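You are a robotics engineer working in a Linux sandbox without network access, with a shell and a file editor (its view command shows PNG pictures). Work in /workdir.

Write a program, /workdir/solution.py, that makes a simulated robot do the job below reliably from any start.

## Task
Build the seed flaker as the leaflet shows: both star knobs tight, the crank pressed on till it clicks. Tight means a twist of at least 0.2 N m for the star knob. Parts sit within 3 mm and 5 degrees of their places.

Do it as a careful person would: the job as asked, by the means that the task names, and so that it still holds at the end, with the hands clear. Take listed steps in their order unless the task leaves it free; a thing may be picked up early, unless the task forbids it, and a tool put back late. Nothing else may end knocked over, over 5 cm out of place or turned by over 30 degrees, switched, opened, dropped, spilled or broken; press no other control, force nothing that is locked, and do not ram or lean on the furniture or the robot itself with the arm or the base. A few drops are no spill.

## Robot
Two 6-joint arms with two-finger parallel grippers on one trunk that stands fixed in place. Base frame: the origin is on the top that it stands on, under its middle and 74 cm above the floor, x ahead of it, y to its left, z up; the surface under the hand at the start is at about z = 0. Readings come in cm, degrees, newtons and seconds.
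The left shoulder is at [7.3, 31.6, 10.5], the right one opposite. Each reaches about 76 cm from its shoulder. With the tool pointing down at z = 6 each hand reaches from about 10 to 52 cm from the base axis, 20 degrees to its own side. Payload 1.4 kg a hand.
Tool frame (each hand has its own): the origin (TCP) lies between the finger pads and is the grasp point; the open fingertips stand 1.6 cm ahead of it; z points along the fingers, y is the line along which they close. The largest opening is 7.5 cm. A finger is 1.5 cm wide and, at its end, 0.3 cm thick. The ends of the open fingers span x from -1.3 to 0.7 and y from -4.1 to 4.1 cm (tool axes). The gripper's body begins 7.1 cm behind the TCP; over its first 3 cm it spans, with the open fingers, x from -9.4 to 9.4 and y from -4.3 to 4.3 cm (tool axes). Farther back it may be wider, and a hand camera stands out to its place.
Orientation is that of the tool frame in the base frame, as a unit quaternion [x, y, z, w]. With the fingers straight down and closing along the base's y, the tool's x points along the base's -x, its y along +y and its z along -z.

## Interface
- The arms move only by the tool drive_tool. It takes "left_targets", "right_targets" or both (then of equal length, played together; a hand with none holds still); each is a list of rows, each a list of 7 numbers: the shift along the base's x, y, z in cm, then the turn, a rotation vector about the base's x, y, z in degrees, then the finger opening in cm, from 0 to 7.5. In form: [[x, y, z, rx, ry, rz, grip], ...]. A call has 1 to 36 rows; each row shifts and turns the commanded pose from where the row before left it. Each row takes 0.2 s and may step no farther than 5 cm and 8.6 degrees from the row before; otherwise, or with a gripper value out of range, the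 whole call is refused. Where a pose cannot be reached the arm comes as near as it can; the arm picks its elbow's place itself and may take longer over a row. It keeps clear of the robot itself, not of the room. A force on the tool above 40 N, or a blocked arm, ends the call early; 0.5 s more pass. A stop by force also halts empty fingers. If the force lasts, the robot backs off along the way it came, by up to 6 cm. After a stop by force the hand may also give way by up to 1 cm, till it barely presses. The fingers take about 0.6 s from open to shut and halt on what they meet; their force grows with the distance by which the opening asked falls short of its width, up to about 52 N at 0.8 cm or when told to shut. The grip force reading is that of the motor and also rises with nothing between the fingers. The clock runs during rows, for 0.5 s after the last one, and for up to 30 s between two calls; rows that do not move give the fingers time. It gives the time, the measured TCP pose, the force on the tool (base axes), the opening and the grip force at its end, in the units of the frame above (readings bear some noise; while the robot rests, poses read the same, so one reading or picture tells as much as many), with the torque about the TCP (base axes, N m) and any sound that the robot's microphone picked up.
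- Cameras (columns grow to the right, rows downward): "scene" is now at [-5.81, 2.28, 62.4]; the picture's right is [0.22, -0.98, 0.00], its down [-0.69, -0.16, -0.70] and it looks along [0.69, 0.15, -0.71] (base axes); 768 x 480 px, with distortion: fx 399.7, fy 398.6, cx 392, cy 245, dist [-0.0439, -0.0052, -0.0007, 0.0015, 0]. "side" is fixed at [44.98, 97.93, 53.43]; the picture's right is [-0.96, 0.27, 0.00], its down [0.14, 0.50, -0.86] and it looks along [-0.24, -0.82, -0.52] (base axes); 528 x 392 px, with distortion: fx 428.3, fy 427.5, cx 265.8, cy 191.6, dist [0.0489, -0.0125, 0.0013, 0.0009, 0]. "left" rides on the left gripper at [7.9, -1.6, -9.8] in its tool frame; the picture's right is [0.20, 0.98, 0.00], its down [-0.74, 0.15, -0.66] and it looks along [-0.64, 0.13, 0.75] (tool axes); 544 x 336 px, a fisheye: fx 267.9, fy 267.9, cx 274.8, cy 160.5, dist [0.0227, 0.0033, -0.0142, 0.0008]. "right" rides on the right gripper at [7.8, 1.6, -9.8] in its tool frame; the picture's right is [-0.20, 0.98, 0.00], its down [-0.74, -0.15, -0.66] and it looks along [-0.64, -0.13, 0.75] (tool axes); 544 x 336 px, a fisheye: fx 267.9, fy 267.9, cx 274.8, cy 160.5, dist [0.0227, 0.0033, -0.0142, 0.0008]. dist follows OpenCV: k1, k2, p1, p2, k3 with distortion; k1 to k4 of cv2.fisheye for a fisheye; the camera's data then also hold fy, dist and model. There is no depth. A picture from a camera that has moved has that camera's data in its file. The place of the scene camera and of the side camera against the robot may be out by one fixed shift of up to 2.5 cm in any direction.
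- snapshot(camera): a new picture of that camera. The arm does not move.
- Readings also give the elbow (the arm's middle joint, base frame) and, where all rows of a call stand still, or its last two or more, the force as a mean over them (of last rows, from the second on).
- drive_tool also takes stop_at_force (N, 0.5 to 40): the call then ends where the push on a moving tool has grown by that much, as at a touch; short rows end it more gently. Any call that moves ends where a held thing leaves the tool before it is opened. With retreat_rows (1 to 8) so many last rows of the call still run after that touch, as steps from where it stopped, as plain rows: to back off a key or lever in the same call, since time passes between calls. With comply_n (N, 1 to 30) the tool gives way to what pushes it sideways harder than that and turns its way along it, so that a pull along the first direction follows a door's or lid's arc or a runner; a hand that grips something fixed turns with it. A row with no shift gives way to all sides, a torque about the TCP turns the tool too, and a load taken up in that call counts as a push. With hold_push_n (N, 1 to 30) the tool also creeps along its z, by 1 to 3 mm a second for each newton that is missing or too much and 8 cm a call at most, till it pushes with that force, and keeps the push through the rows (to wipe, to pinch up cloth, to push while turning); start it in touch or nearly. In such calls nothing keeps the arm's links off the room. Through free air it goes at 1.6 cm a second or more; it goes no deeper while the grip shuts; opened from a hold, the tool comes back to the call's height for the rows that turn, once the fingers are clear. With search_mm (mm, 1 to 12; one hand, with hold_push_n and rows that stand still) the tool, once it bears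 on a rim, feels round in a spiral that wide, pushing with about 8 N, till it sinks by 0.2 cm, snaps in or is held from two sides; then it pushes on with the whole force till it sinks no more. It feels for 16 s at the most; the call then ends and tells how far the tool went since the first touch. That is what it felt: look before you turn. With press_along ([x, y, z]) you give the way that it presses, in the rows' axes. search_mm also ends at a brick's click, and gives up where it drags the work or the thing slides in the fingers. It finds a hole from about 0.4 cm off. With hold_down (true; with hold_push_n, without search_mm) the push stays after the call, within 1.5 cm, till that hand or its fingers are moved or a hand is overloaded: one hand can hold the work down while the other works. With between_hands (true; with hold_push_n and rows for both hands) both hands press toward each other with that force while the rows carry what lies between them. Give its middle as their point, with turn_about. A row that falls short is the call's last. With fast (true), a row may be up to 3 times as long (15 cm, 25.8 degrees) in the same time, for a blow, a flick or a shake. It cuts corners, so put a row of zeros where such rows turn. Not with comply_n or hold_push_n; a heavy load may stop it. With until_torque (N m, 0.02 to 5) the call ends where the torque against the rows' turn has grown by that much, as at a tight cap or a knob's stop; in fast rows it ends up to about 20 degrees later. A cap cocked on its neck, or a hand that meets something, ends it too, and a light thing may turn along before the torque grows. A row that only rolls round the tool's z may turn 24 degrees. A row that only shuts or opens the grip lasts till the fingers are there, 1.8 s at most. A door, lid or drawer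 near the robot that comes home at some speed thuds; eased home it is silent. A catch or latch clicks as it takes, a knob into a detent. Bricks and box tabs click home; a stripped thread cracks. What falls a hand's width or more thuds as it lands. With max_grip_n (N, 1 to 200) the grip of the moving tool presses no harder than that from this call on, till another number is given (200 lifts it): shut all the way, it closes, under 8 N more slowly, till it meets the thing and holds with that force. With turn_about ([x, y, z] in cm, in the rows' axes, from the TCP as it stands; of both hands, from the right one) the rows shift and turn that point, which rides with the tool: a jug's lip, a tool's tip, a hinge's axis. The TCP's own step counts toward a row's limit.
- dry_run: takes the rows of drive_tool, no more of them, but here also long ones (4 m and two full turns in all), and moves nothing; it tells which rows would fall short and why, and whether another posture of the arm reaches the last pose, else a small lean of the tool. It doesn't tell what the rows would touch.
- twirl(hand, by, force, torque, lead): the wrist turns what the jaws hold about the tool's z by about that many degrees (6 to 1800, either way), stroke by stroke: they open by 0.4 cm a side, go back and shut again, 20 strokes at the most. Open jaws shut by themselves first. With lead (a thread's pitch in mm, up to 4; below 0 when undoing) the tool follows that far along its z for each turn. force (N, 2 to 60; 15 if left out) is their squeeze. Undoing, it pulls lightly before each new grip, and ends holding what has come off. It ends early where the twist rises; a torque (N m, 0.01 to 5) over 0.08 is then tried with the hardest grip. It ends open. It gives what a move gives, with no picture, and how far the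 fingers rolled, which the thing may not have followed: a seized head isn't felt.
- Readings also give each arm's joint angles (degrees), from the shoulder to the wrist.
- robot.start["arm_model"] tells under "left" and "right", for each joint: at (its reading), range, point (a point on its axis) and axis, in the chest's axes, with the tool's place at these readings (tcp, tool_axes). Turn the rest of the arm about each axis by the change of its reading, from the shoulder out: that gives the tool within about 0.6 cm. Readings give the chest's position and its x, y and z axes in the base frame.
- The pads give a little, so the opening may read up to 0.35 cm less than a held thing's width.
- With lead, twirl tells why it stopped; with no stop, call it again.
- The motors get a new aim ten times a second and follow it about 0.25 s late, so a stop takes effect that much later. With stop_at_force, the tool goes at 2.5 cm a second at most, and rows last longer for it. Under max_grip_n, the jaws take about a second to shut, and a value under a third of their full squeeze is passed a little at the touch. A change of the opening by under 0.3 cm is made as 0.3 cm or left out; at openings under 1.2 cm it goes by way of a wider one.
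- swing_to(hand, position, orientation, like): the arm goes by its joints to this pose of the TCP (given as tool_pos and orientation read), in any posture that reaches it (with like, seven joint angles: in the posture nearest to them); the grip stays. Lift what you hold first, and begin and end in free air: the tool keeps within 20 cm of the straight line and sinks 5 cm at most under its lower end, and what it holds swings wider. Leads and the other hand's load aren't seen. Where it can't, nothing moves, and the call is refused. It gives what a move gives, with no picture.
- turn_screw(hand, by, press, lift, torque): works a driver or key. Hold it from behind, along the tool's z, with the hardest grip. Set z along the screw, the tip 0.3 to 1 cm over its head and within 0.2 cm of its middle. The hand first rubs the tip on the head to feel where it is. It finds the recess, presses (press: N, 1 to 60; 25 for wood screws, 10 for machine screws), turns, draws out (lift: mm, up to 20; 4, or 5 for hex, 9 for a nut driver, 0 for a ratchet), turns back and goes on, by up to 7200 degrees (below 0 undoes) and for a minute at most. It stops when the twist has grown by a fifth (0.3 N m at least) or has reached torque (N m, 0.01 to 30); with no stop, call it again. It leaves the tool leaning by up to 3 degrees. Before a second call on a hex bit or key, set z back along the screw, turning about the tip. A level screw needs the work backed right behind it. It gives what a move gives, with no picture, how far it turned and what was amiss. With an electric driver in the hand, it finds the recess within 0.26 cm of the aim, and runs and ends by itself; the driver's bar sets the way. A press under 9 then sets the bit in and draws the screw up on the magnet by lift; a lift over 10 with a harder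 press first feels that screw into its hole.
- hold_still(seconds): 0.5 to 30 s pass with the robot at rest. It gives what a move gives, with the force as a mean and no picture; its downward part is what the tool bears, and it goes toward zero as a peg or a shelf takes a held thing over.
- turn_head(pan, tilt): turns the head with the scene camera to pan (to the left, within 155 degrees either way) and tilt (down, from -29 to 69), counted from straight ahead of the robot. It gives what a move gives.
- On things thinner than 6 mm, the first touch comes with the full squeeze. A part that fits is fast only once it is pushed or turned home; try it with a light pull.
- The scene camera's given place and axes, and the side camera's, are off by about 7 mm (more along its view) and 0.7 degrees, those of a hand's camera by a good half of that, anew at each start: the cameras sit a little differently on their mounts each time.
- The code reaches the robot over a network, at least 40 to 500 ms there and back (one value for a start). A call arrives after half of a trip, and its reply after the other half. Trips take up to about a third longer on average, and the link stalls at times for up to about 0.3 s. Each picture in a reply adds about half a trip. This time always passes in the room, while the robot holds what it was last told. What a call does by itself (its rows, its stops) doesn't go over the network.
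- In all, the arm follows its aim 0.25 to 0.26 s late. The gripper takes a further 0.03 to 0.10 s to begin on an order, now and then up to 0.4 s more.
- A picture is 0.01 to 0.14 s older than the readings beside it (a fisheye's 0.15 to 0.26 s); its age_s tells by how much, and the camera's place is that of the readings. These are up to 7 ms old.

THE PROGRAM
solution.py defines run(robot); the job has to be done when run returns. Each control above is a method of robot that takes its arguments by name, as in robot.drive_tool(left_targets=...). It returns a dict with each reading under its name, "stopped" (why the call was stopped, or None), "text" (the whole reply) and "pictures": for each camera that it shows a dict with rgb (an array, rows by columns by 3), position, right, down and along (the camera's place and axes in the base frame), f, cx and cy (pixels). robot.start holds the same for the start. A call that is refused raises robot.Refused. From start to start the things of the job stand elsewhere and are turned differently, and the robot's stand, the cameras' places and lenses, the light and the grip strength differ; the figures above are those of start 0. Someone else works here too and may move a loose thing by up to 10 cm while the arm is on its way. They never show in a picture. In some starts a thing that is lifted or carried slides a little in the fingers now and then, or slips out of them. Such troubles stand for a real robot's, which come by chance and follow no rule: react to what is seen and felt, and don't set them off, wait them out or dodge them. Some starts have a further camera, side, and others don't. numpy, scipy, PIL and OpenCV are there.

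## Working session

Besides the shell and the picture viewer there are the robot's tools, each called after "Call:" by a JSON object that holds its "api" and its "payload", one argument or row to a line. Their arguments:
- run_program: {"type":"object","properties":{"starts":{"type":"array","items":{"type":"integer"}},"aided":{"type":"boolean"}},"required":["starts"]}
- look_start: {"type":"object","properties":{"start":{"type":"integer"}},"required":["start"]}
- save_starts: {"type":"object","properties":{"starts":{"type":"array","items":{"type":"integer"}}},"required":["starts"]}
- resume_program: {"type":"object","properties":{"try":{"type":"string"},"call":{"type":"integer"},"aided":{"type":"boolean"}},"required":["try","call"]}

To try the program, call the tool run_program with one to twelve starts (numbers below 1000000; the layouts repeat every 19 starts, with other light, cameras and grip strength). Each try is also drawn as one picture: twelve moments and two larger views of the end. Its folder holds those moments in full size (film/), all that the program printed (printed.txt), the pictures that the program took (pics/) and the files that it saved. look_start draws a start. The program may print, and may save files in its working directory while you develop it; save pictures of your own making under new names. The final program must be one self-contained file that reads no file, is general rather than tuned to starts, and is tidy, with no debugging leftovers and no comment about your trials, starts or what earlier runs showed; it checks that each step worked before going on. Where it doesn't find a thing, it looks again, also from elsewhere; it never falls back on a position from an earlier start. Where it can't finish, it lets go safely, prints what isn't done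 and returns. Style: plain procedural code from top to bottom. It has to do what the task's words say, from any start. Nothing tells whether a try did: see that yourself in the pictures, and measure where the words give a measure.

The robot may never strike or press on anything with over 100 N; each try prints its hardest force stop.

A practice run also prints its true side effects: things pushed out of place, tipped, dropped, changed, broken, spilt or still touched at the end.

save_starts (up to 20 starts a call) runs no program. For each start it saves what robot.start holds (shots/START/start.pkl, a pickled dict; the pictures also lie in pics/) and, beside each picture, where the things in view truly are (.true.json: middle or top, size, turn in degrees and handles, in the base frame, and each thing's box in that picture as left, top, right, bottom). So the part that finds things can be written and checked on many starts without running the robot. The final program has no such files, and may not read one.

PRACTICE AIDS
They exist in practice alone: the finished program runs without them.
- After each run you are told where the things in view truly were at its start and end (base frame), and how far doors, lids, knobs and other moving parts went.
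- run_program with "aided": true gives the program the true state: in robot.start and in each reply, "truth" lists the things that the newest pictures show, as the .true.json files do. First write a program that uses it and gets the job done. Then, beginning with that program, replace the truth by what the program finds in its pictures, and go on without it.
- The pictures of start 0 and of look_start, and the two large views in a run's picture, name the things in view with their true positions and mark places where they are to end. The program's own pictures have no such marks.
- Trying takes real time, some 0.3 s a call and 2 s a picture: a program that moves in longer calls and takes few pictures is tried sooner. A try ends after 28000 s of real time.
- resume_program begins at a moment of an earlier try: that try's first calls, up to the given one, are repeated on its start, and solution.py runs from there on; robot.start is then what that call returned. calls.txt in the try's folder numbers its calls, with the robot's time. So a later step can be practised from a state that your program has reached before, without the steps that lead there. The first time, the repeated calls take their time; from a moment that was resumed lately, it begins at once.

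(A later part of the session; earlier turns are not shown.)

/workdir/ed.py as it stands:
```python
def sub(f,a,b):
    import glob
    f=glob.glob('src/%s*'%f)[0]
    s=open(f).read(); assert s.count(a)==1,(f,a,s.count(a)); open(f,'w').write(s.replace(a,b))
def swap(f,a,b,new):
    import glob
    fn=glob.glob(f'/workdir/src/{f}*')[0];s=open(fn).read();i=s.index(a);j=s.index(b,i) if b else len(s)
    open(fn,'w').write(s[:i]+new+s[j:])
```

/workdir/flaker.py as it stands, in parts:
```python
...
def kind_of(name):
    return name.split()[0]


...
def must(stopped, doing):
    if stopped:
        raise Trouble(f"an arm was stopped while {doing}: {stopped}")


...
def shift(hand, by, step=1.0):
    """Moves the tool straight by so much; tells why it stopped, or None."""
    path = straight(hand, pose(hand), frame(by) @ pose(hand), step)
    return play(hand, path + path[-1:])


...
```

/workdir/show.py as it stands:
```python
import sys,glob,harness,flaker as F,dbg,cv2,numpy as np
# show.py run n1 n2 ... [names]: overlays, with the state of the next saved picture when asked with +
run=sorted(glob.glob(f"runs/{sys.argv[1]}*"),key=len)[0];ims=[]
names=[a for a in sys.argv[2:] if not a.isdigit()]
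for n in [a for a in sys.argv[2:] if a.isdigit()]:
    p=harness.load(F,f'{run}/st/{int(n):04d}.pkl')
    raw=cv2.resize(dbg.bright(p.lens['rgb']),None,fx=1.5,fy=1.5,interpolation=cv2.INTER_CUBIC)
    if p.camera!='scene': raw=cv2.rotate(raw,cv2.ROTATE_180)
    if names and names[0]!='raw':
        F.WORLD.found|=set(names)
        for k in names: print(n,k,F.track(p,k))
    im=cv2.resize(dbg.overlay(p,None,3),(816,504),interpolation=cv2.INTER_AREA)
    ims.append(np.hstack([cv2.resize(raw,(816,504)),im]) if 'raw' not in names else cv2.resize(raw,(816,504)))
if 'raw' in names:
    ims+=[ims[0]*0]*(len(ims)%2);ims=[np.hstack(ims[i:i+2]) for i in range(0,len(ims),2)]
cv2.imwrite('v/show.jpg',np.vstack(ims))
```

```bash
cd /workdir && python3 - <<'E'
from ed import sub,swap
sub('80','''    must(shift(hand, 3.2 * UP), f"lifting the {name}")''','''    must(shift(hand, (5.5 if kind_of(name) == "side" else 3.2) * UP), f"lifting the {name}")''')
E
./rs 047_start62/ck_slide_foot.pkl "WORLD.found.discard('side 1');WORLD.arms['left'].grip=7.5;look_for('side 1');r.check('found');track_all(take('left'),WORLD.found);install('side 1')"
```

```text
(no output)
```

Call:
{"api": "resume_program", "payload": {
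  "try": "046_start62",
  "call": 62
}}

```text
start 62: the program ran to its end; ended at 311 s after 16 calls; force stops 0; side effects: none; picture: runs/050_start62/film.png
truly, at the start (base frame, cm): flaker foot middle [40.6, 15.4, 1.3], turned -165.0 degrees; flaker side middle [43.4, 45.9, 7.0], turned -88.0 degrees; guard panel middle [40.5, 55.5, 3.4], turned -88.0 degrees; bearing block middle [31.9, 44.0, 1.9], turned -88.0 degrees; bearing block middle [25.9, 43.7, 1.9], turned -88.0 degrees; flaker side middle [43.6, 39.4, 7.0], turned 92.0 degrees; guard panel middle [46.0, 55.7, 3.4], turned -88.0 degrees; bearing block middle [32.1, 38.2, 1.9], turned -88.0 degrees; bearing block middle [26.1, 38.0, 1.9], turned -88.0 degrees; long roller middle [26.5, -4.4, 2.0], turned 0.0 degrees; short roller middle [33.2, -3.0, 2.0], turned 0.0 degrees; flaker top middle [29.1, 54.4, 1.9], turned -88.0 degrees; seed hopper middle [48.3, -21.1, 3.9], turned 158.0 degrees; hopper lid middle [34.8, -22.0, 2.1], turned -90.0 degrees; flake drawer middle [44.4, -11.0, 2.2], turned -90.0 degrees; star knob middle [26.0, -17.5, 1.2], turned -90.0 degrees
truly, at the end (base frame, cm): flaker foot middle [30.1, 18.1, 1.3], turned -76.0 degrees; flaker side middle [51.4, 53.7, 1.8], turned 2.0 degrees; guard panel middle [40.5, 55.5, 3.4], turned -88.0 degrees; bearing block middle [31.9, 44.0, 1.9], turned -88.0 degrees; bearing block middle [25.9, 43.8, 1.9], turned -88.0 degrees; flaker side middle [43.6, 39.4, 7.0], turned 92.0 degrees; guard panel middle [45.8, 58.5, 3.4], turned -88.0 degrees; bearing block middle [32.1, 38.2, 1.9], turned -88.0 degrees; bearing block middle [26.1, 38.0, 1.9], turned -88.0 degrees; long roller middle [26.5, -4.4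, 2.0], turned 0.0 degrees; short roller middle [33.2, -3.0, 2.0], turned 0.0 degrees; flaker top middle [29.1, 54.4, 1.9], turned -88.0 degrees; seed hopper middle [48.3, -21.1, 3.9], turned 158.0 degrees; hopper lid middle [34.8, -22.0, 2.1], turned -90.0 degrees; flake drawer middle [44.4, -11.0, 2.2], turned -90.0 degrees; star knob middle [26.0, -17.5, 1.2], turned -90.0 degrees
 fetch
    take_up(name, goals, known)
    ~~~~~~~^^^^^^^^^^^^^^^^^^^^
line 2108, in take_up
    return lift(hand, name, grasp)
line 2012, in lift
    pick(hand, name, grasp)
    ~~~~^^^^^^^^^^^^^^^^^^^
line 1991, in pick
    lose(name, "isn't where it was")
    ~~~~^^^^^^^^^^^^^^^^^^^^^^^^^^^^
line 2054, in lose
    raise Trouble(f"the {name} {how}")
flaker.Trouble: the side 1 isn't where it was
```

```bash
cd /workdir && W=200 ./lg 050_start62 0 30 | grep -v saw; python3 show.py 050_start62 12 16
```

```text
1 l33} t=231 ([22.79, 40.84, 16.95], [0.7, 0.6, 0.5], 7.51) 
1 arrived 1.1
2 pic left |foot q0.74 c0.96 s1 a38 |side 2 q0.31 c0.03 s2 a24 BAD |side 2 wide q0.44 c0.41 s14 a39 BAD |panel 1 q0.89 c0.94 s3 a9 |long roller q0.93 c0.88 s0 a17 |panel 2 q0.20 c0.28 s0 a10 BAD |pane
3 l36} t=242 ([36.14, 20.14, 16.28], [0.6, -0.8, 2.5], 7.51) 
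4 l6} t=244 ([34.35, 17.28, 10.4], [1.1, 0.7, 1.9], 7.51) 
4 arrived 0.5
5 pic left |foot q0.87 c0.67 s3 a20 |side 2 q0.50 c0.83 s3 a27 BAD |side 2 wide q0.56 c0.84 s3 a31 |top q0.84 c0.50 s1 a17 |block 2 q0.79 c0.76 s3 a24 |block 1 q0.73 c0.73 s1 a20 |block 4 q0.62 c0.74 
5 look for side 1 [44. 38.78 0. ] 5 3.178871596121036 [44.38 39.08 0.41 -0.09 0.11 91.69]
6 l12} t=254 ([38.71, 32.38, 24.5], [-3.4, -1.3, -3.6], 7.51) 
6 arrived 0.6
7 pic left |side 2 q0.22 c0.58 s1 a57 BAD |side 2 wide q0.31 c0.46 s6 a59 BAD |top q0.96 c0.54 s0 a36 |panel 1 q0.67 c0.82 s1 a9 |panel 1 wide q0.78 c0.82 s0 a9 |panel 2 q0.43 c0.49 s0 a8 BAD |panel 2
8 l10} t=258 ([30.1, 31.17, 12.97], [1.4, -0.1, 1.1], 7.51) 
8 arrived 0.3
9 pic left |side 2 q0.22 c0.31 s1 a19 BAD |side 2 wide q0.41 c0.35 s9 a16 BAD |top q0.92 c0.75 s0 a38 |panel 1 q0.64 c0.69 s1 a9 |panel 1 wide q0.71 c0.69 s0 a9 |panel 2 q0.58 c0.60 s0 a5 |block 2 q0.
9 look for side 1 [44.14 38.85 0. ] 5 6.202928289444534 [44.36 39.09 0.41 -0.07 0.14 91.49] |side 1 q0.90 c0.81 s0 a34 |side 1 q0.74 c0.98 s1 a28 |side 1 q0.78 c0.98 s1 a52 |side 1 q0.68 c0.94 s0 a41 
9 look for side 1 [44.14 38.85 0. ] 5 6.066166704578743 [44.36 39.08 0.41 -0.11 0.23 91.49] |side 1 q0.90 c0.81 s0 a34 |side 1 q0.74 c0.98 s1 a28 |side 1 q0.78 c0.98 s1 a52 |side 1 q0.68 c0.94 s0 a41 
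9 look for side 1 [44.14 38.85 0. ] 61 5.918335181444985 [44.37 39.09 0.41 -0.12 0.24 91.48] |side 1 q0.89 c0.81 s0 a34 |side 1 q0.73 c0.98 s1 a29 |side 1 q0.78 c0.98 s1 a52 |side 1 q0.68 c0.96 s0 a41
9 look for side 1 [44.14 38.85 0. ] 5 6.175931264433808 [44.37 39.1 0.41 -0.06 0.13 91.48]
10 l24} t=294 ([37.21, 49.4, 13.84], [-2.5, -2.5, -1.2], 7.51) 
10 arrived 0.5
11 pic left |side 1 q0.82 c0.96 s0 a58 
11 votes {('side 1', 0): np.float64(0.7727272727272727), ('side 1', 180): 0}
12 l31} t=302 ([44.15, 31.99, 10.0], [-3.2, -0.1, -0.9], 7.51) 
12 arrived 0.5
13 pic left |side 1 q0.78 c0.91 s0 a33 
13 votes {('side 1', 0): np.float64(0.7727272727272727), ('side 1', 180): np.float64(-1.0)}
13 CHECK found
14 pic left |side 1 q0.79 c0.91 s0 a33 |side 2 q0.66 c0.20 s4 a13 BAD |side 2 wide q0.80 c0.30 s4 a17 |top q0.85 c0.15 s2 a28 |block 1 q0.64 c0.62 s1 a17 |block 1 wide q0.73 c0.56 s1 a17 |block 3 q0.7
15 l35} t=311 ([43.79, 46.12, 15.49], [0.0, -0.5, 0.5], 5.1) 
15 arrived 0.3
16 pic left |side 1 q0.22 c0.05 s3 a72 BAD |side 1 wide q0.41 c0.66 s11 a69 BAD
16 CHECK endTraceback (most recent call last):
  File "/workdir/show.py", line 6, in <module>
    p=harness.load(F,f'{run}/st/{int(n):04d}.pkl')
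  File "/workdir/harness.py", line 55, in load
    camera,raw,st=pickle.load(open(fn,'rb'));raw['rgb']=cv2.imdecode(raw['rgb'],1);vars(F.WORLD).update(st)
                              ~~~~^^^^^^^^^
FileNotFoundError: [Errno 2] No such file or directory: 'runs/050_start62/st/0012.pkl'
```

View /workdir/v/show.jpg

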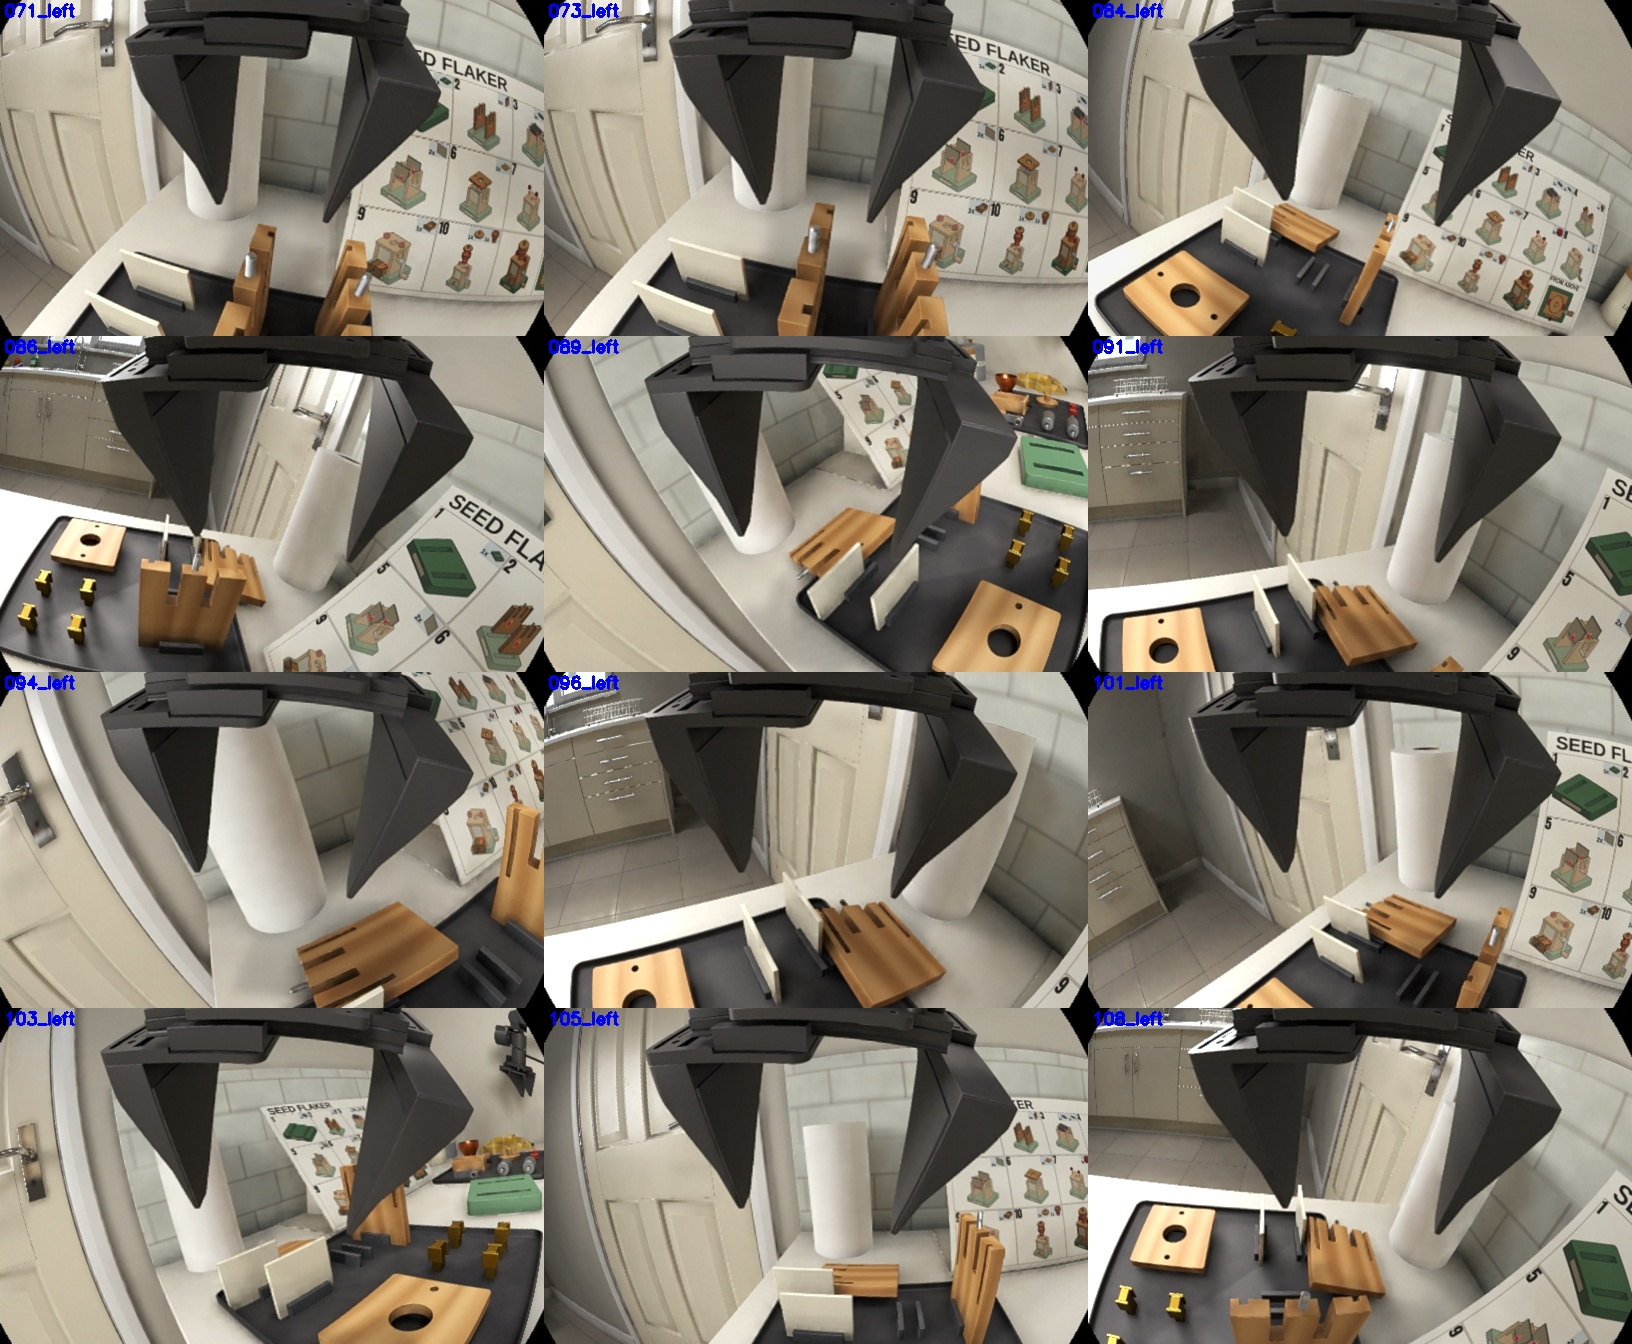

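```bash
cd /workdir; ls; cat final; cat full; cat rs; wc -l src/*
```

```text
__pycache__
ba.py
ba1.pkl
ba_f.py
ba_p.py
ba_q.py
ba_r.py
build.py
cal.py
crop.py
dbg.py
dev.py
dims_lin.pkl
dims_sq.pkl
drift.py
e1.py
e2.py
e3.py
e4.py
ed.py
ends.py
ent.py
exp.py
final
fing.pkl
fing.py
flaker.py
frozen
full
geo.py
harness.py
kin.py
knobviews.pkl
leaf.py
lg
lint.py
mk
models.py
mont.py
old
pics
pics.py
plan_test.py
ren.py
rs
runs
shots
show.py
solution.py
src
start0
t1.py
t10.py
t11.py
t12.py
t13.py
t14.py
t15.py
t16.py
t17.py
t18.py
t19.py
t2.py
t20.py
t21.py
t22.py
t23.py
t24.py
t25.py
t26.py
t27.py
t28.py
t29.py
t3.py
t30.py
t31.py
t32.py
t33.py
t4.py
t5.py
t6.py
t6b.py
t6c.py
t6d.py
t7.py
t8.py
t9.py
tr
v
vis.py
why.py
#!/usr/bin/env python3
"""Writes the self-contained solution.py, without the log lines."""
import re,sys;sys.path.insert(0,'/workdir')
import build
t=build.text().replace('def log(*words):\n    pass\n\n\n','')
t=''.join(l for l in t.splitlines(True) if not l.lstrip().startswith('log('))
assert not re.search(r'[^.# ]\s*\blog\("',t)
compile(t,'solution.py','exec')
open(sys.argv[1] if len(sys.argv)>1 else '/workdir/solution.py','w').write(t)
#!/bin/bash
# writes the logging full-run wrapper as solution.py, with a frozen copy of the code
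cd /workdir; python3 build.py; mkdir -p frozen; rm -rf v/slot*; n=f$(date +%H%M%S); cp flaker.py frozen/$n.py
cat > solution.py <<F
import os;os.environ.setdefault('OMP_NUM_THREADS','1');os.environ.setdefault('OPENBLAS_NUM_THREADS','1')
import sys;sys.path[:0]=['/workdir','/workdir/frozen']
import harness,$n as F
def run(robot): harness.full(robot,F,drops=${1:-False})
F
#!/bin/bash
# usage: rs statefile 'code' -> resume wrapper with a state from another try of the same start
cd /workdir; python3 build.py
cat > solution.py <<F
import sys;sys.path.insert(0,'/workdir')
import harness,flaker as F,dbg,time,pickle,traceback
from flaker import *
def run(robot):
    r=harness.attach(robot,F);log=F.log
    vars(WORLD).update(pickle.load(open('/workdir/runs/$1','rb'))[-1],robot=r)
    note(robot.start)
    for h in HANDS: a=WORLD.arms[h];a.aim=read_tool(robot.start,h);a.planned=a.q;WORLD.adrift.add(h)
    loosen('foot',SLIDING*0.4)
    rec=F.recover
    def recover(afresh): r.check("t%d"%r.n);rec(afresh)
    F.recover=recover
    try:
        $2
    except Exception: r.check('end');print(traceback.format_exc().replace('  File "/workdir/flaker.py", ','')[-400:])
F
   102 src/10_geometry.py
   309 src/20_shapes.py
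   232 src/30_state.py
   556 src/40_vision.py
   280 src/50_motion.py
   202 src/60_looking.py
   236 src/70_places.py
   398 src/80_handling.py
    60 src/85_foot.py
    84 src/86_knob.py
    59 src/87_crank.py
    77 src/90_job.py
  2595 total
```

```bash
cd /workdir; ./final; python3 lint.py solution.py; cp solution.py frozen/final_c.py; cat src/70_places.py src/90_job.py
```

```text
unused top ['run']
lines 2590 long []
# ----------------------------------------------------------------------------- grasps and places

def pinches(point, azimuth, width, spare, tilts, best=20, cost=0):
    """Grasps from above whose pads meet at point; spare is how much wider the fingers open for them."""
    return [SimpleNamespace(T=tool_at(point, azimuth + turn, tilt) @ at(z=-1), width=width, spare=spare,
                            cost=cost + abs(tilt - best) / 10, final=True) for turn, tilt in product((0, 180), tilts)]


def altered(grasp, **changes):
    return SimpleNamespace(**{**vars(grasp), **changes})


def all_round(grasps, turns):
    return [altered(grasp, T=at(yaw=turn) @ grasp.T) for grasp, turn in product(grasps, turns)]


CLOCK = range(0, 360, 30)
STROKE, THREAD, TIGHT = 110, 0.1, 0.34
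GRASPS = {"foot": pinches((0, 0, 2.05), 90, 6.48, 1.0, (10, 20), 10),
          "side": [grasp for y in (0, -3, 3)
                   for grasp in pinches((0, y, 9.6), 90, 1.4, 2.2, (0, 10, 20, 30), 10, 2 * abs(y))],
          "long": pinches((0, 0, 0.2), 0, 3.18, 1.6, (10, 20, 30)),
          "short": pinches((0, 0, 0.2), 0, 3.18, 1.6, (10, 20, 30)),
          "block": pinches((0, 0, 2.35), 90, 2.06, 1.6, (0, 10, 20, 30), 10),
          "panel": [grasp for x in (0, -1.2, 1.2)
                    for grasp in pinches((x, 0, 4.7), 0, 0.4, 2.2, (10, 20, 30, 40), 20, 5 * abs(x))],
          "top": all_round(pinches((3.3, 0, 0.7), 90, 3.8, 1.2, (10, 20, 30))
                           + pinches((0, 3.1, 0.7), 0, 3.4, 1.2, (10, 20, 30)), (0, 180)),
          "knob": all_round(pinches((0, 0, 1.0), 0, 2.55, 2.0, (10, 16), 10), CLOCK[:6]),
          "crank": pinches((1.8, 2.8, 0.3), 90, 0.49, 1.6, (0, 15, 30))
          + pinches((1.8, 2.8, -0.3), 90, 0.49, 1.6, (150, 165, 180), 160),
          "drawer": [grasp for x in (-1.6, 1.6) for grasp in pinches((x, -0.1, 2.9), 0, 1.0, 2.0, (0, 15, 30), 10)],
          "hopper": all_round(pinches((0, 3.4, 6.3), 0, 0.3, 2.2, (10, 20, 30, 40)), CLOCK),
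          "lid": all_round(pinches((0, 0, 2.4), 0, 2.02, 2.2, (10, 20, 30, 40)), CLOCK[:6])}


CLASPS = {"side": [((0, s * 3.5, 9.3), ALONG_Y, 2.59, 0.6) for s in (-1, 1)]
          + [((0, s * 3.6, 3), ALONG_X, 1.4, 2) for s in (-1, 1)],
          "block": [((0, 0, 0.45), ALONG_X, 1.38, 1.8), ((0, 0, 0.45), ALONG_Y, 0.98, 1.8), ((0, 0, 1.5), at(), 3, 1.6),
                    ((0, 0, 2.25), ALONG_X, 2.06, 1.6), ((0, 0, 2.25), ALONG_Y, 1.57, 1.6)],
          "panel": [((x, y, 3), at(), 6, 1.4) for x, y in product((-2.7, 2.7), (-0.4, -0.22, 0.22, 0.4))],
          "knob": [((0, 0, 0.85), at(yaw=turn) @ ALONG_X, 2.55, 2) for turn in CLOCK[:6]],
          "crank": [((1.8, 4.0, 0), at(), 1.8, 1.8)] + [(point, axis, 2.1, 1.8) for point, axis
                                                        in product(((4.0, 5.47, 0), (0.7, 0, 0)), (at(), ALONG_Y))],
          "drawer": [((0, 5, 1.7), ALONG_X, 6.4, 1.1), ((0, -1.7, 2.02), at(), 1.25, 1.8)]
          + [((s * 2.5, 5, 1.69), at(), 3.37, 1.8) for s in (-1, 1)],
          "hopper": [((0, 0, 1.7), at(yaw=turn) @ ALONG_X, 4.05, 1.8) for turn in CLOCK[:6]],
          "lid": [((0, 0, -0.1), at(yaw=turn) @ ALONG_X, 6.05, 1.4) for turn in CLOCK[:6]]}


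@cache
def rescues(kind):
    """Grasps for a part that has fallen over, from all round the lines in CLASPS: (point, z along it, width, spare)."""
    grasps = [SimpleNamespace(T=at(*point) @ axis @ turned(z=angle) @ turned(x=flip) @ at(z=-1),
                              width=width, spare=spare, cost=0, final=False)
              for (point, axis, width, spare), angle, flip
              in product(CLASPS.get(kind, []), range(0, 360, 10), (90, -90))]
    return [grasp for grasp in grasps
            if all(gap(*body, SHAPES[kind], at()) > 0.18 for body in gripper_bodies(grasp.T, grasp.width + 0.7))]


def pushes(name):
    """Poses of shut fingers that push a part along its way in: on the drawer's knob, else on the part's top."""
    top, grasps = shape_of(name)["points"][:, 2].max(), GRASPS[kind_of(name)]
    poses = [at(z=top - apply(grasp.T, 1.55 * UP)[2]) @ grasp.T for grasp in grasps]
    if name == "drawer":
        poses = [at(0, -2.5, 1.3) @ turned(x=back) @ tool_at((0, 0, 0), azimuth, tilt) @ at(z=-1.55)
                 for back, azimuth, tilt in product((20, 30), (0, 180), (-22, -12, 15))]
    return [altered(grasps[0], T=T, width=0, spare=0, cost=0) for T in poses]


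def place(seats, holders, feelers, entry, slack=0.04, hover=0.25, way=UP, spare=1.0, short=0.0, bite=0.3):
    """Where a part belongs.

    seats: its equally good poses in the foot's frame. holders: the parts that take it.
    feelers: its points that have to go in first, and slack: how far aside they may be.
    It comes in against way, goes in from entry on, waits hover before that and is let go short of its seat,
    by opening the fingers by spare.
    """
    return SimpleNamespace(seats=seats, holders=holders, feelers=np.array(feelers, float), entry=entry, slack=slack,
                           hover=hover, way=np.array(way, float), spare=spare, short=short, bite=bite)


def turns_of(seat, turns=(0, 180)):
    return [seat @ at(yaw=turn) for turn in turns]


def places_of_parts():
    sides, axle, middle = ["side 1", "side 2"], [(-SIDE_X, 0, 0), (SIDE_X, 0, 0)], [(0, 0, 0)]
    rear = [seat for lean in (0, 15) for seat in turns_of(at(0, NOTCH_Y, AXLE_HEIGHT) @ turned(x=lean))]
    front = [at(0, -NOTCH_Y, AXLE_HEIGHT) @ turned(x=lean) for lean in (25, 32)]
    places = {"short roller": place(rear, sides, axle, 3.92, 0.07, 1.4),
              "long roller": place(front, sides, axle, 3.92, 0.07, 1.4, spare=0.45, short=0.75),
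              "top": place(turns_of(at(z=SIDE_TOP)), sides, axle, STUD_TIP - SIDE_TOP, 0.06, spare=0.8),
              "crank": place([at(6.5, -NOTCH_Y, AXLE_HEIGHT) @ turned(x=-turn) for turn in CLOCK],
                             ["long roller"], middle, 1.5, way=(1, 0, 0), spare=0.6),
              "drawer": place([at(0, -4.8, FOOT_TOP)], sides, corners((-3.2, 3.2), [9.58], [0]), 9.58, 0.07, 0.4,
                              (0, -1, 0), 0.8, 4.4),
              "hopper": place(turns_of(at(z=PLATE_TOP - 0.8), CLOCK), ["top"], middle, 0.8, 0.05),
              "lid": place(turns_of(at(z=PLATE_TOP + 5.51), CLOCK), ["hopper"], middle, 0.69, 0.08)}
    for i, s in ((1, -1), (2, 1)):
        side = f"side {i}"
        places[side] = place([at(s * SIDE_X, 0, SLOT_FLOOR, 90 + 90 * s)], ["foot"],
                             corners((-0.7, 0.7), (-4.8, 4.8), [0]), FOOT_TOP - SLOT_FLOOR)
        places[f"panel {i}"] = place(turns_of(at(0, -s * GROOVE_Y, 6.5)), sides, corners((-3.7, 3.7), [0], [0]), 6.0)
        places[f"knob {i}"] = place(turns_of(at(s * SIDE_X, 0, PLATE_TOP), CLOCK), [side], middle,
                                    STUD_TIP - PLATE_TOP, bite=-0.3)
        for j, y in ((i, NOTCH_Y), (i + 2, -NOTCH_Y)):
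            places[f"block {j}"] = place(turns_of(at(s * SIDE_X, y, SIDE_TOP - 3)), [side],
                                         corners((-0.7, 0.7), (-0.5, 0.5), [0]), 3.0, spare=0.8)
    return places


PLACES = places_of_parts()


def seat_pose(name, seat):
    """Where that seat truly is, by the poses of the parts that make it up."""
    holders, points = PLACES[name].holders, apply(seat, PLACES[name].feelers)
    nearest = [min(holders, key=lambda holder: norm(WORLD.seats[holder][:3, 3] - point)) for point in points]
    mates = np.array([apply(relative(holder, "foot") @ inv(WORLD.seats[holder]), point)
                      for holder, point in zip(nearest, points)])
    arms = (points - points.mean(0)) * (1, 1, 0)
    yaw = np.cross(arms, mates - points)[:, 2].sum() / ((arms ** 2).sum() + 1e-6) / RAD
    return pose("foot") @ at(*mates.mean(0), yaw) @ frame(-points.mean(0)) @ seat


def outward(name, distance):
    """The shift that draws a part so far out of its seat."""
    return frame(pose("foot")[:3, :3] @ PLACES[name].way * distance)


def retreat(tool, distance):
    """The shift that draws open fingers off a part, as steeply upward as they allow."""
    way = UP - tool[2, 1] * tool[:3, 1]
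    return frame(way / norm(way) * distance) if tool[2, 2] < -0.5 else frame(-tool[:3, 2] * distance)


def ease(hand, tools, elbow=0):
    """How comfortable the worst of these tool poses is; below zero if it won't do or bends the elbow too little."""
    worst = 9
    for tool in tools:
        q = motors_for(hand, tool)
        if joint_margin(hand, q) < 3 or q[2] < elbow:
            return -1
        out = norm(tool[:2, 3] - WORLD.arms[hand].points[0, :2])
        worst = min(worst, min(joint_margin(hand, q), 15) / 5 + min(q[2], 60) / 20 - out / 15 + 5)
    return worst


def has_room(hand, tool, around, width, least):
    """Whether the hand, opened that wide, is clear at that pose; its tips may touch the floor."""
    room = clearances(hand, motors_for(hand, tool), around, width)
    return room[0] > -0.15 and room[1:].min() > least


def carries(name, start, goals, hands=HANDS, grasps=None):
    """The ways, best first, in which a hand can take a part from start, or from mid-air, to one of the goals.

    A goal is the poses that the part goes through there, the one where it is let go first.
    The more often a step has gone wrong, the more the order is left to chance.
    """
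    options, spare = [], PLACES[name].spare
    for hand, grasp in product(hands, GRASPS[kind_of(name)] if grasps is None else grasps):
        taking, whim = 1, WORLD.dice.uniform(0, WORLD.mishaps)
        if start is not None:
            tool = start @ grasp.T
            taking = ease(hand, [tool, at(z=5) @ tool]) * (1 - tool[2, 2]) / 2 if tool[2, 2] < -0.55 else -1
        for i, goal in enumerate(goals if taking > 0 else ()):
            tools = [T @ grasp.T for T in goal]
            putting = ease(hand, tools + [retreat(tools[0], 3) @ tools[0]], 50 * (goal[0] is not start))
            if putting > 0 and tools[0][2, 2] < 0.1:
                options.append((grasp.cost + whim - 0.5 * taking - putting, hand, grasp, i))
    arounds, clear = {hand: surroundings(hand, [name], []) for hand in hands}, {}
    for _, hand, grasp, i in sorted(options, key=lambda option: option[0]):
        if (hand, id(grasp)) not in clear:
            width = grasp.width + grasp.spare
            clear[hand, id(grasp)] = start is None or has_room(hand, start @ grasp.T, arounds[hand], width, 0.15)
        width = grasp.width + min(spare, grasp.spare)
        if clear[hand, id(grasp)] and all(has_room(hand, T @ grasp.T, arounds[hand], width, -0.06) for T in goals[i]):
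            yield hand, grasp, i


def hands_gap(held, grasp):
    """How far two hands stay apart while one takes a part over from the other."""
    widths = (held.width + min(held.spare, 1), grasp.width), (held.width, grasp.width + grasp.spare)
    return min(gap(*a, *b) for giving, taking in widths
               for a, b in product(gripper_bodies(held.T, giving), gripper_bodies(grasp.T, taking)))


def meeting_pose(name, giver, held, grasp):
    """A pose in mid-air at which both hands can hold the part with these grasps, or None."""
    taker, options = other(giver), []
    for _ in range(3000):
        T = frame(WORLD.dice.uniform((18, -12, 16), (38, 10, 30)), WORLD.dice.normal(0, 120, 3))
        tools = [T @ held.T, T @ grasp.T]
        if (tools[0][1, 2] < tools[1][1, 2]) == (giver == "left") and max(tool[2, 2] for tool in tools) < 0.3:
            options.append((min(ease(hand, [tool, tool @ at(z=-4.5)]) for hand, tool in zip((giver, taker), tools)), T))
    around = surroundings(giver, other_at=[])
    for comfort, T in sorted(options, key=lambda option: -option[0])[:25]:
        q = motors_for(giver, T @ held.T)
        if comfort > 0 and clearance(giver, q, around, held.width, (shape_of(name), inv(held.T))) > 3:
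            if clearances(taker, motors_for(taker, T @ grasp.T), surroundings(taker, [name], [q]))[:-3].min() > 2:
                return T
    return None


def pass_for(name, giver, held, goals, known, least=0.3):
    """A grasp with which the other hand can take the part over and bring it to a goal, and where; or None."""
    if giver not in known:
        known[giver] = list({id(grasp): grasp for _, grasp, _ in carries(name, None, goals, [other(giver)])}.values())
    key = giver, held.T.tobytes(), least
    if key not in known:
        ranked = sorted(((hands_gap(held, grasp), rank, grasp) for rank, grasp in enumerate(known[giver])),
                        key=lambda option: 0.02 * option[1] - min(option[0], 1))
        ways = ((grasp, meeting_pose(name, giver, held, grasp)) for room, _, grasp in ranked[:4] if room > least)
        known[key] = next((way for way in ways if way[1] is not None), None)
    return known[key]


def lifts(name, start, goals, known):
    """The hands and grasps to take a part from start so that it gets to a goal, if need be by way of the other hand."""
    for hand, grasp, _ in carries(name, start, goals):
        yield hand, grasp
    options = list(carries(name, start, [[start]], grasps=rescues(kind_of(name)))) if start[2, 2] < 0.9 else []
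    for least, (hand, grasp, _) in product((0.8, 0.3), options):
        if pass_for(name, hand, grasp, goals, known, least):
            yield hand, grasp


def seat_goals(name):
    spot = PLACES[name]
    goals = [[outward(name, out) @ seat_pose(name, seat)
              for out in (spot.short, spot.entry + (1.5 if spot.way[2] else 3))]
             for seat in spot.seats]
    return [goal + [goal[0] @ at(yaw=-STROKE)] for goal in goals] if kind_of(name) == "knob" else goals
# ----------------------------------------------------------------------------------------- the job

ORDER = ("side 1", "side 2", "short roller", "long roller", "block 1", "block 2", "block 3", "block 4",
         "panel 1", "panel 2", "top", "knob 1", "knob 2", "crank", "drawer", "hopper", "lid")
STEPS = {"knob": (start_thread, screw_on), "crank": (press_on, note_swing), "drawer": (slide_in, shut)}


def install(name):
    """Fetches a part, starts it in and finishes; after a mishap it goes on where it was."""
    start, finish = STEPS.get(kind_of(name), (put, check_seat))
    if "foot" not in WORLD.found:
        look_for("foot")
    if name not in WORLD.begun:
        hand, seat = fetch(name)
        WORLD.arms[hand].seat = seat
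        start(hand, name, seat)
    hand, seat = WORLD.begun[name]
    finish(hand, name, seat)


def recover(afresh):
    """Draws the hands clear, and finds out whether they still hold their parts; afresh sets these down."""
    WORLD.unknown.pop("search", None)
    WORLD.adrift |= set(HANDS)
    hands = sorted(HANDS[::(-1) ** WORLD.mishaps], key=lambda hand: bool(WORLD.arms[hand].holds))
    for hand in hands:
        arm = WORLD.arms[hand]
        name, away = arm.holds, -3.5 * pose(hand)[:3, 2] if WORLD.arms[other(hand)].holds else 3 * UP
        if name == "foot":
            let_go(hand, None, 1.0)
        elif name and not is_held(hand):
            release(hand, None)
            WORLD.found.discard(name)
        elif name:
            out, across = offsets(hand, name, arm.seat, arm.q)
            if np.abs(across).max() < 1 and out < PLACES[name].entry + 1:
                away = outward(name, PLACES[name].entry + 1.5 - out)[:3, 3]
        if arm.holds is None and arm.grip == 0:
            set_grip(hand, arm.width + 1.2)
        if clearance(hand, arm.q, surroundings(hand), load=load_of(hand)) < 1:
            shift(hand, away, 0.6)
    for hand in hands:
        if afresh and WORLD.arms[hand].holds:
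            put_aside(hand)
        if WORLD.arms[hand].holds is None:
            park(hand)


def persist(step, *arguments, tries=9):
    """Does a step, and tries it again after a mishap."""
    for attempt in range(tries):
        WORLD.mishaps = attempt
        try:
            if attempt:
                recover(attempt % 3 == 2)
            return step(*arguments)
        except (Trouble, ValueError, WORLD.robot.Refused) as trouble:
            log("TROUBLE", trouble)
            if attempt == tries - 1:
                raise Trouble(trouble) from None
            print(f"Trying again, as {trouble}.")


def run(robot):
    begin(robot)
    try:
        persist(survey, tries=3)
        persist(slide_foot)
        for name in ORDER:
            persist(install, name)
        print("The seed flaker is built.")
    except Trouble as trouble:
        print(f"Gave up: {trouble}. Not fitted: {', '.join(name for name in ORDER if name not in WORLD.seats)}.")
    try:
        persist(recover, True, tries=4)
    except Trouble as trouble:
        print(f"The hands are not clear: {trouble}.")
```

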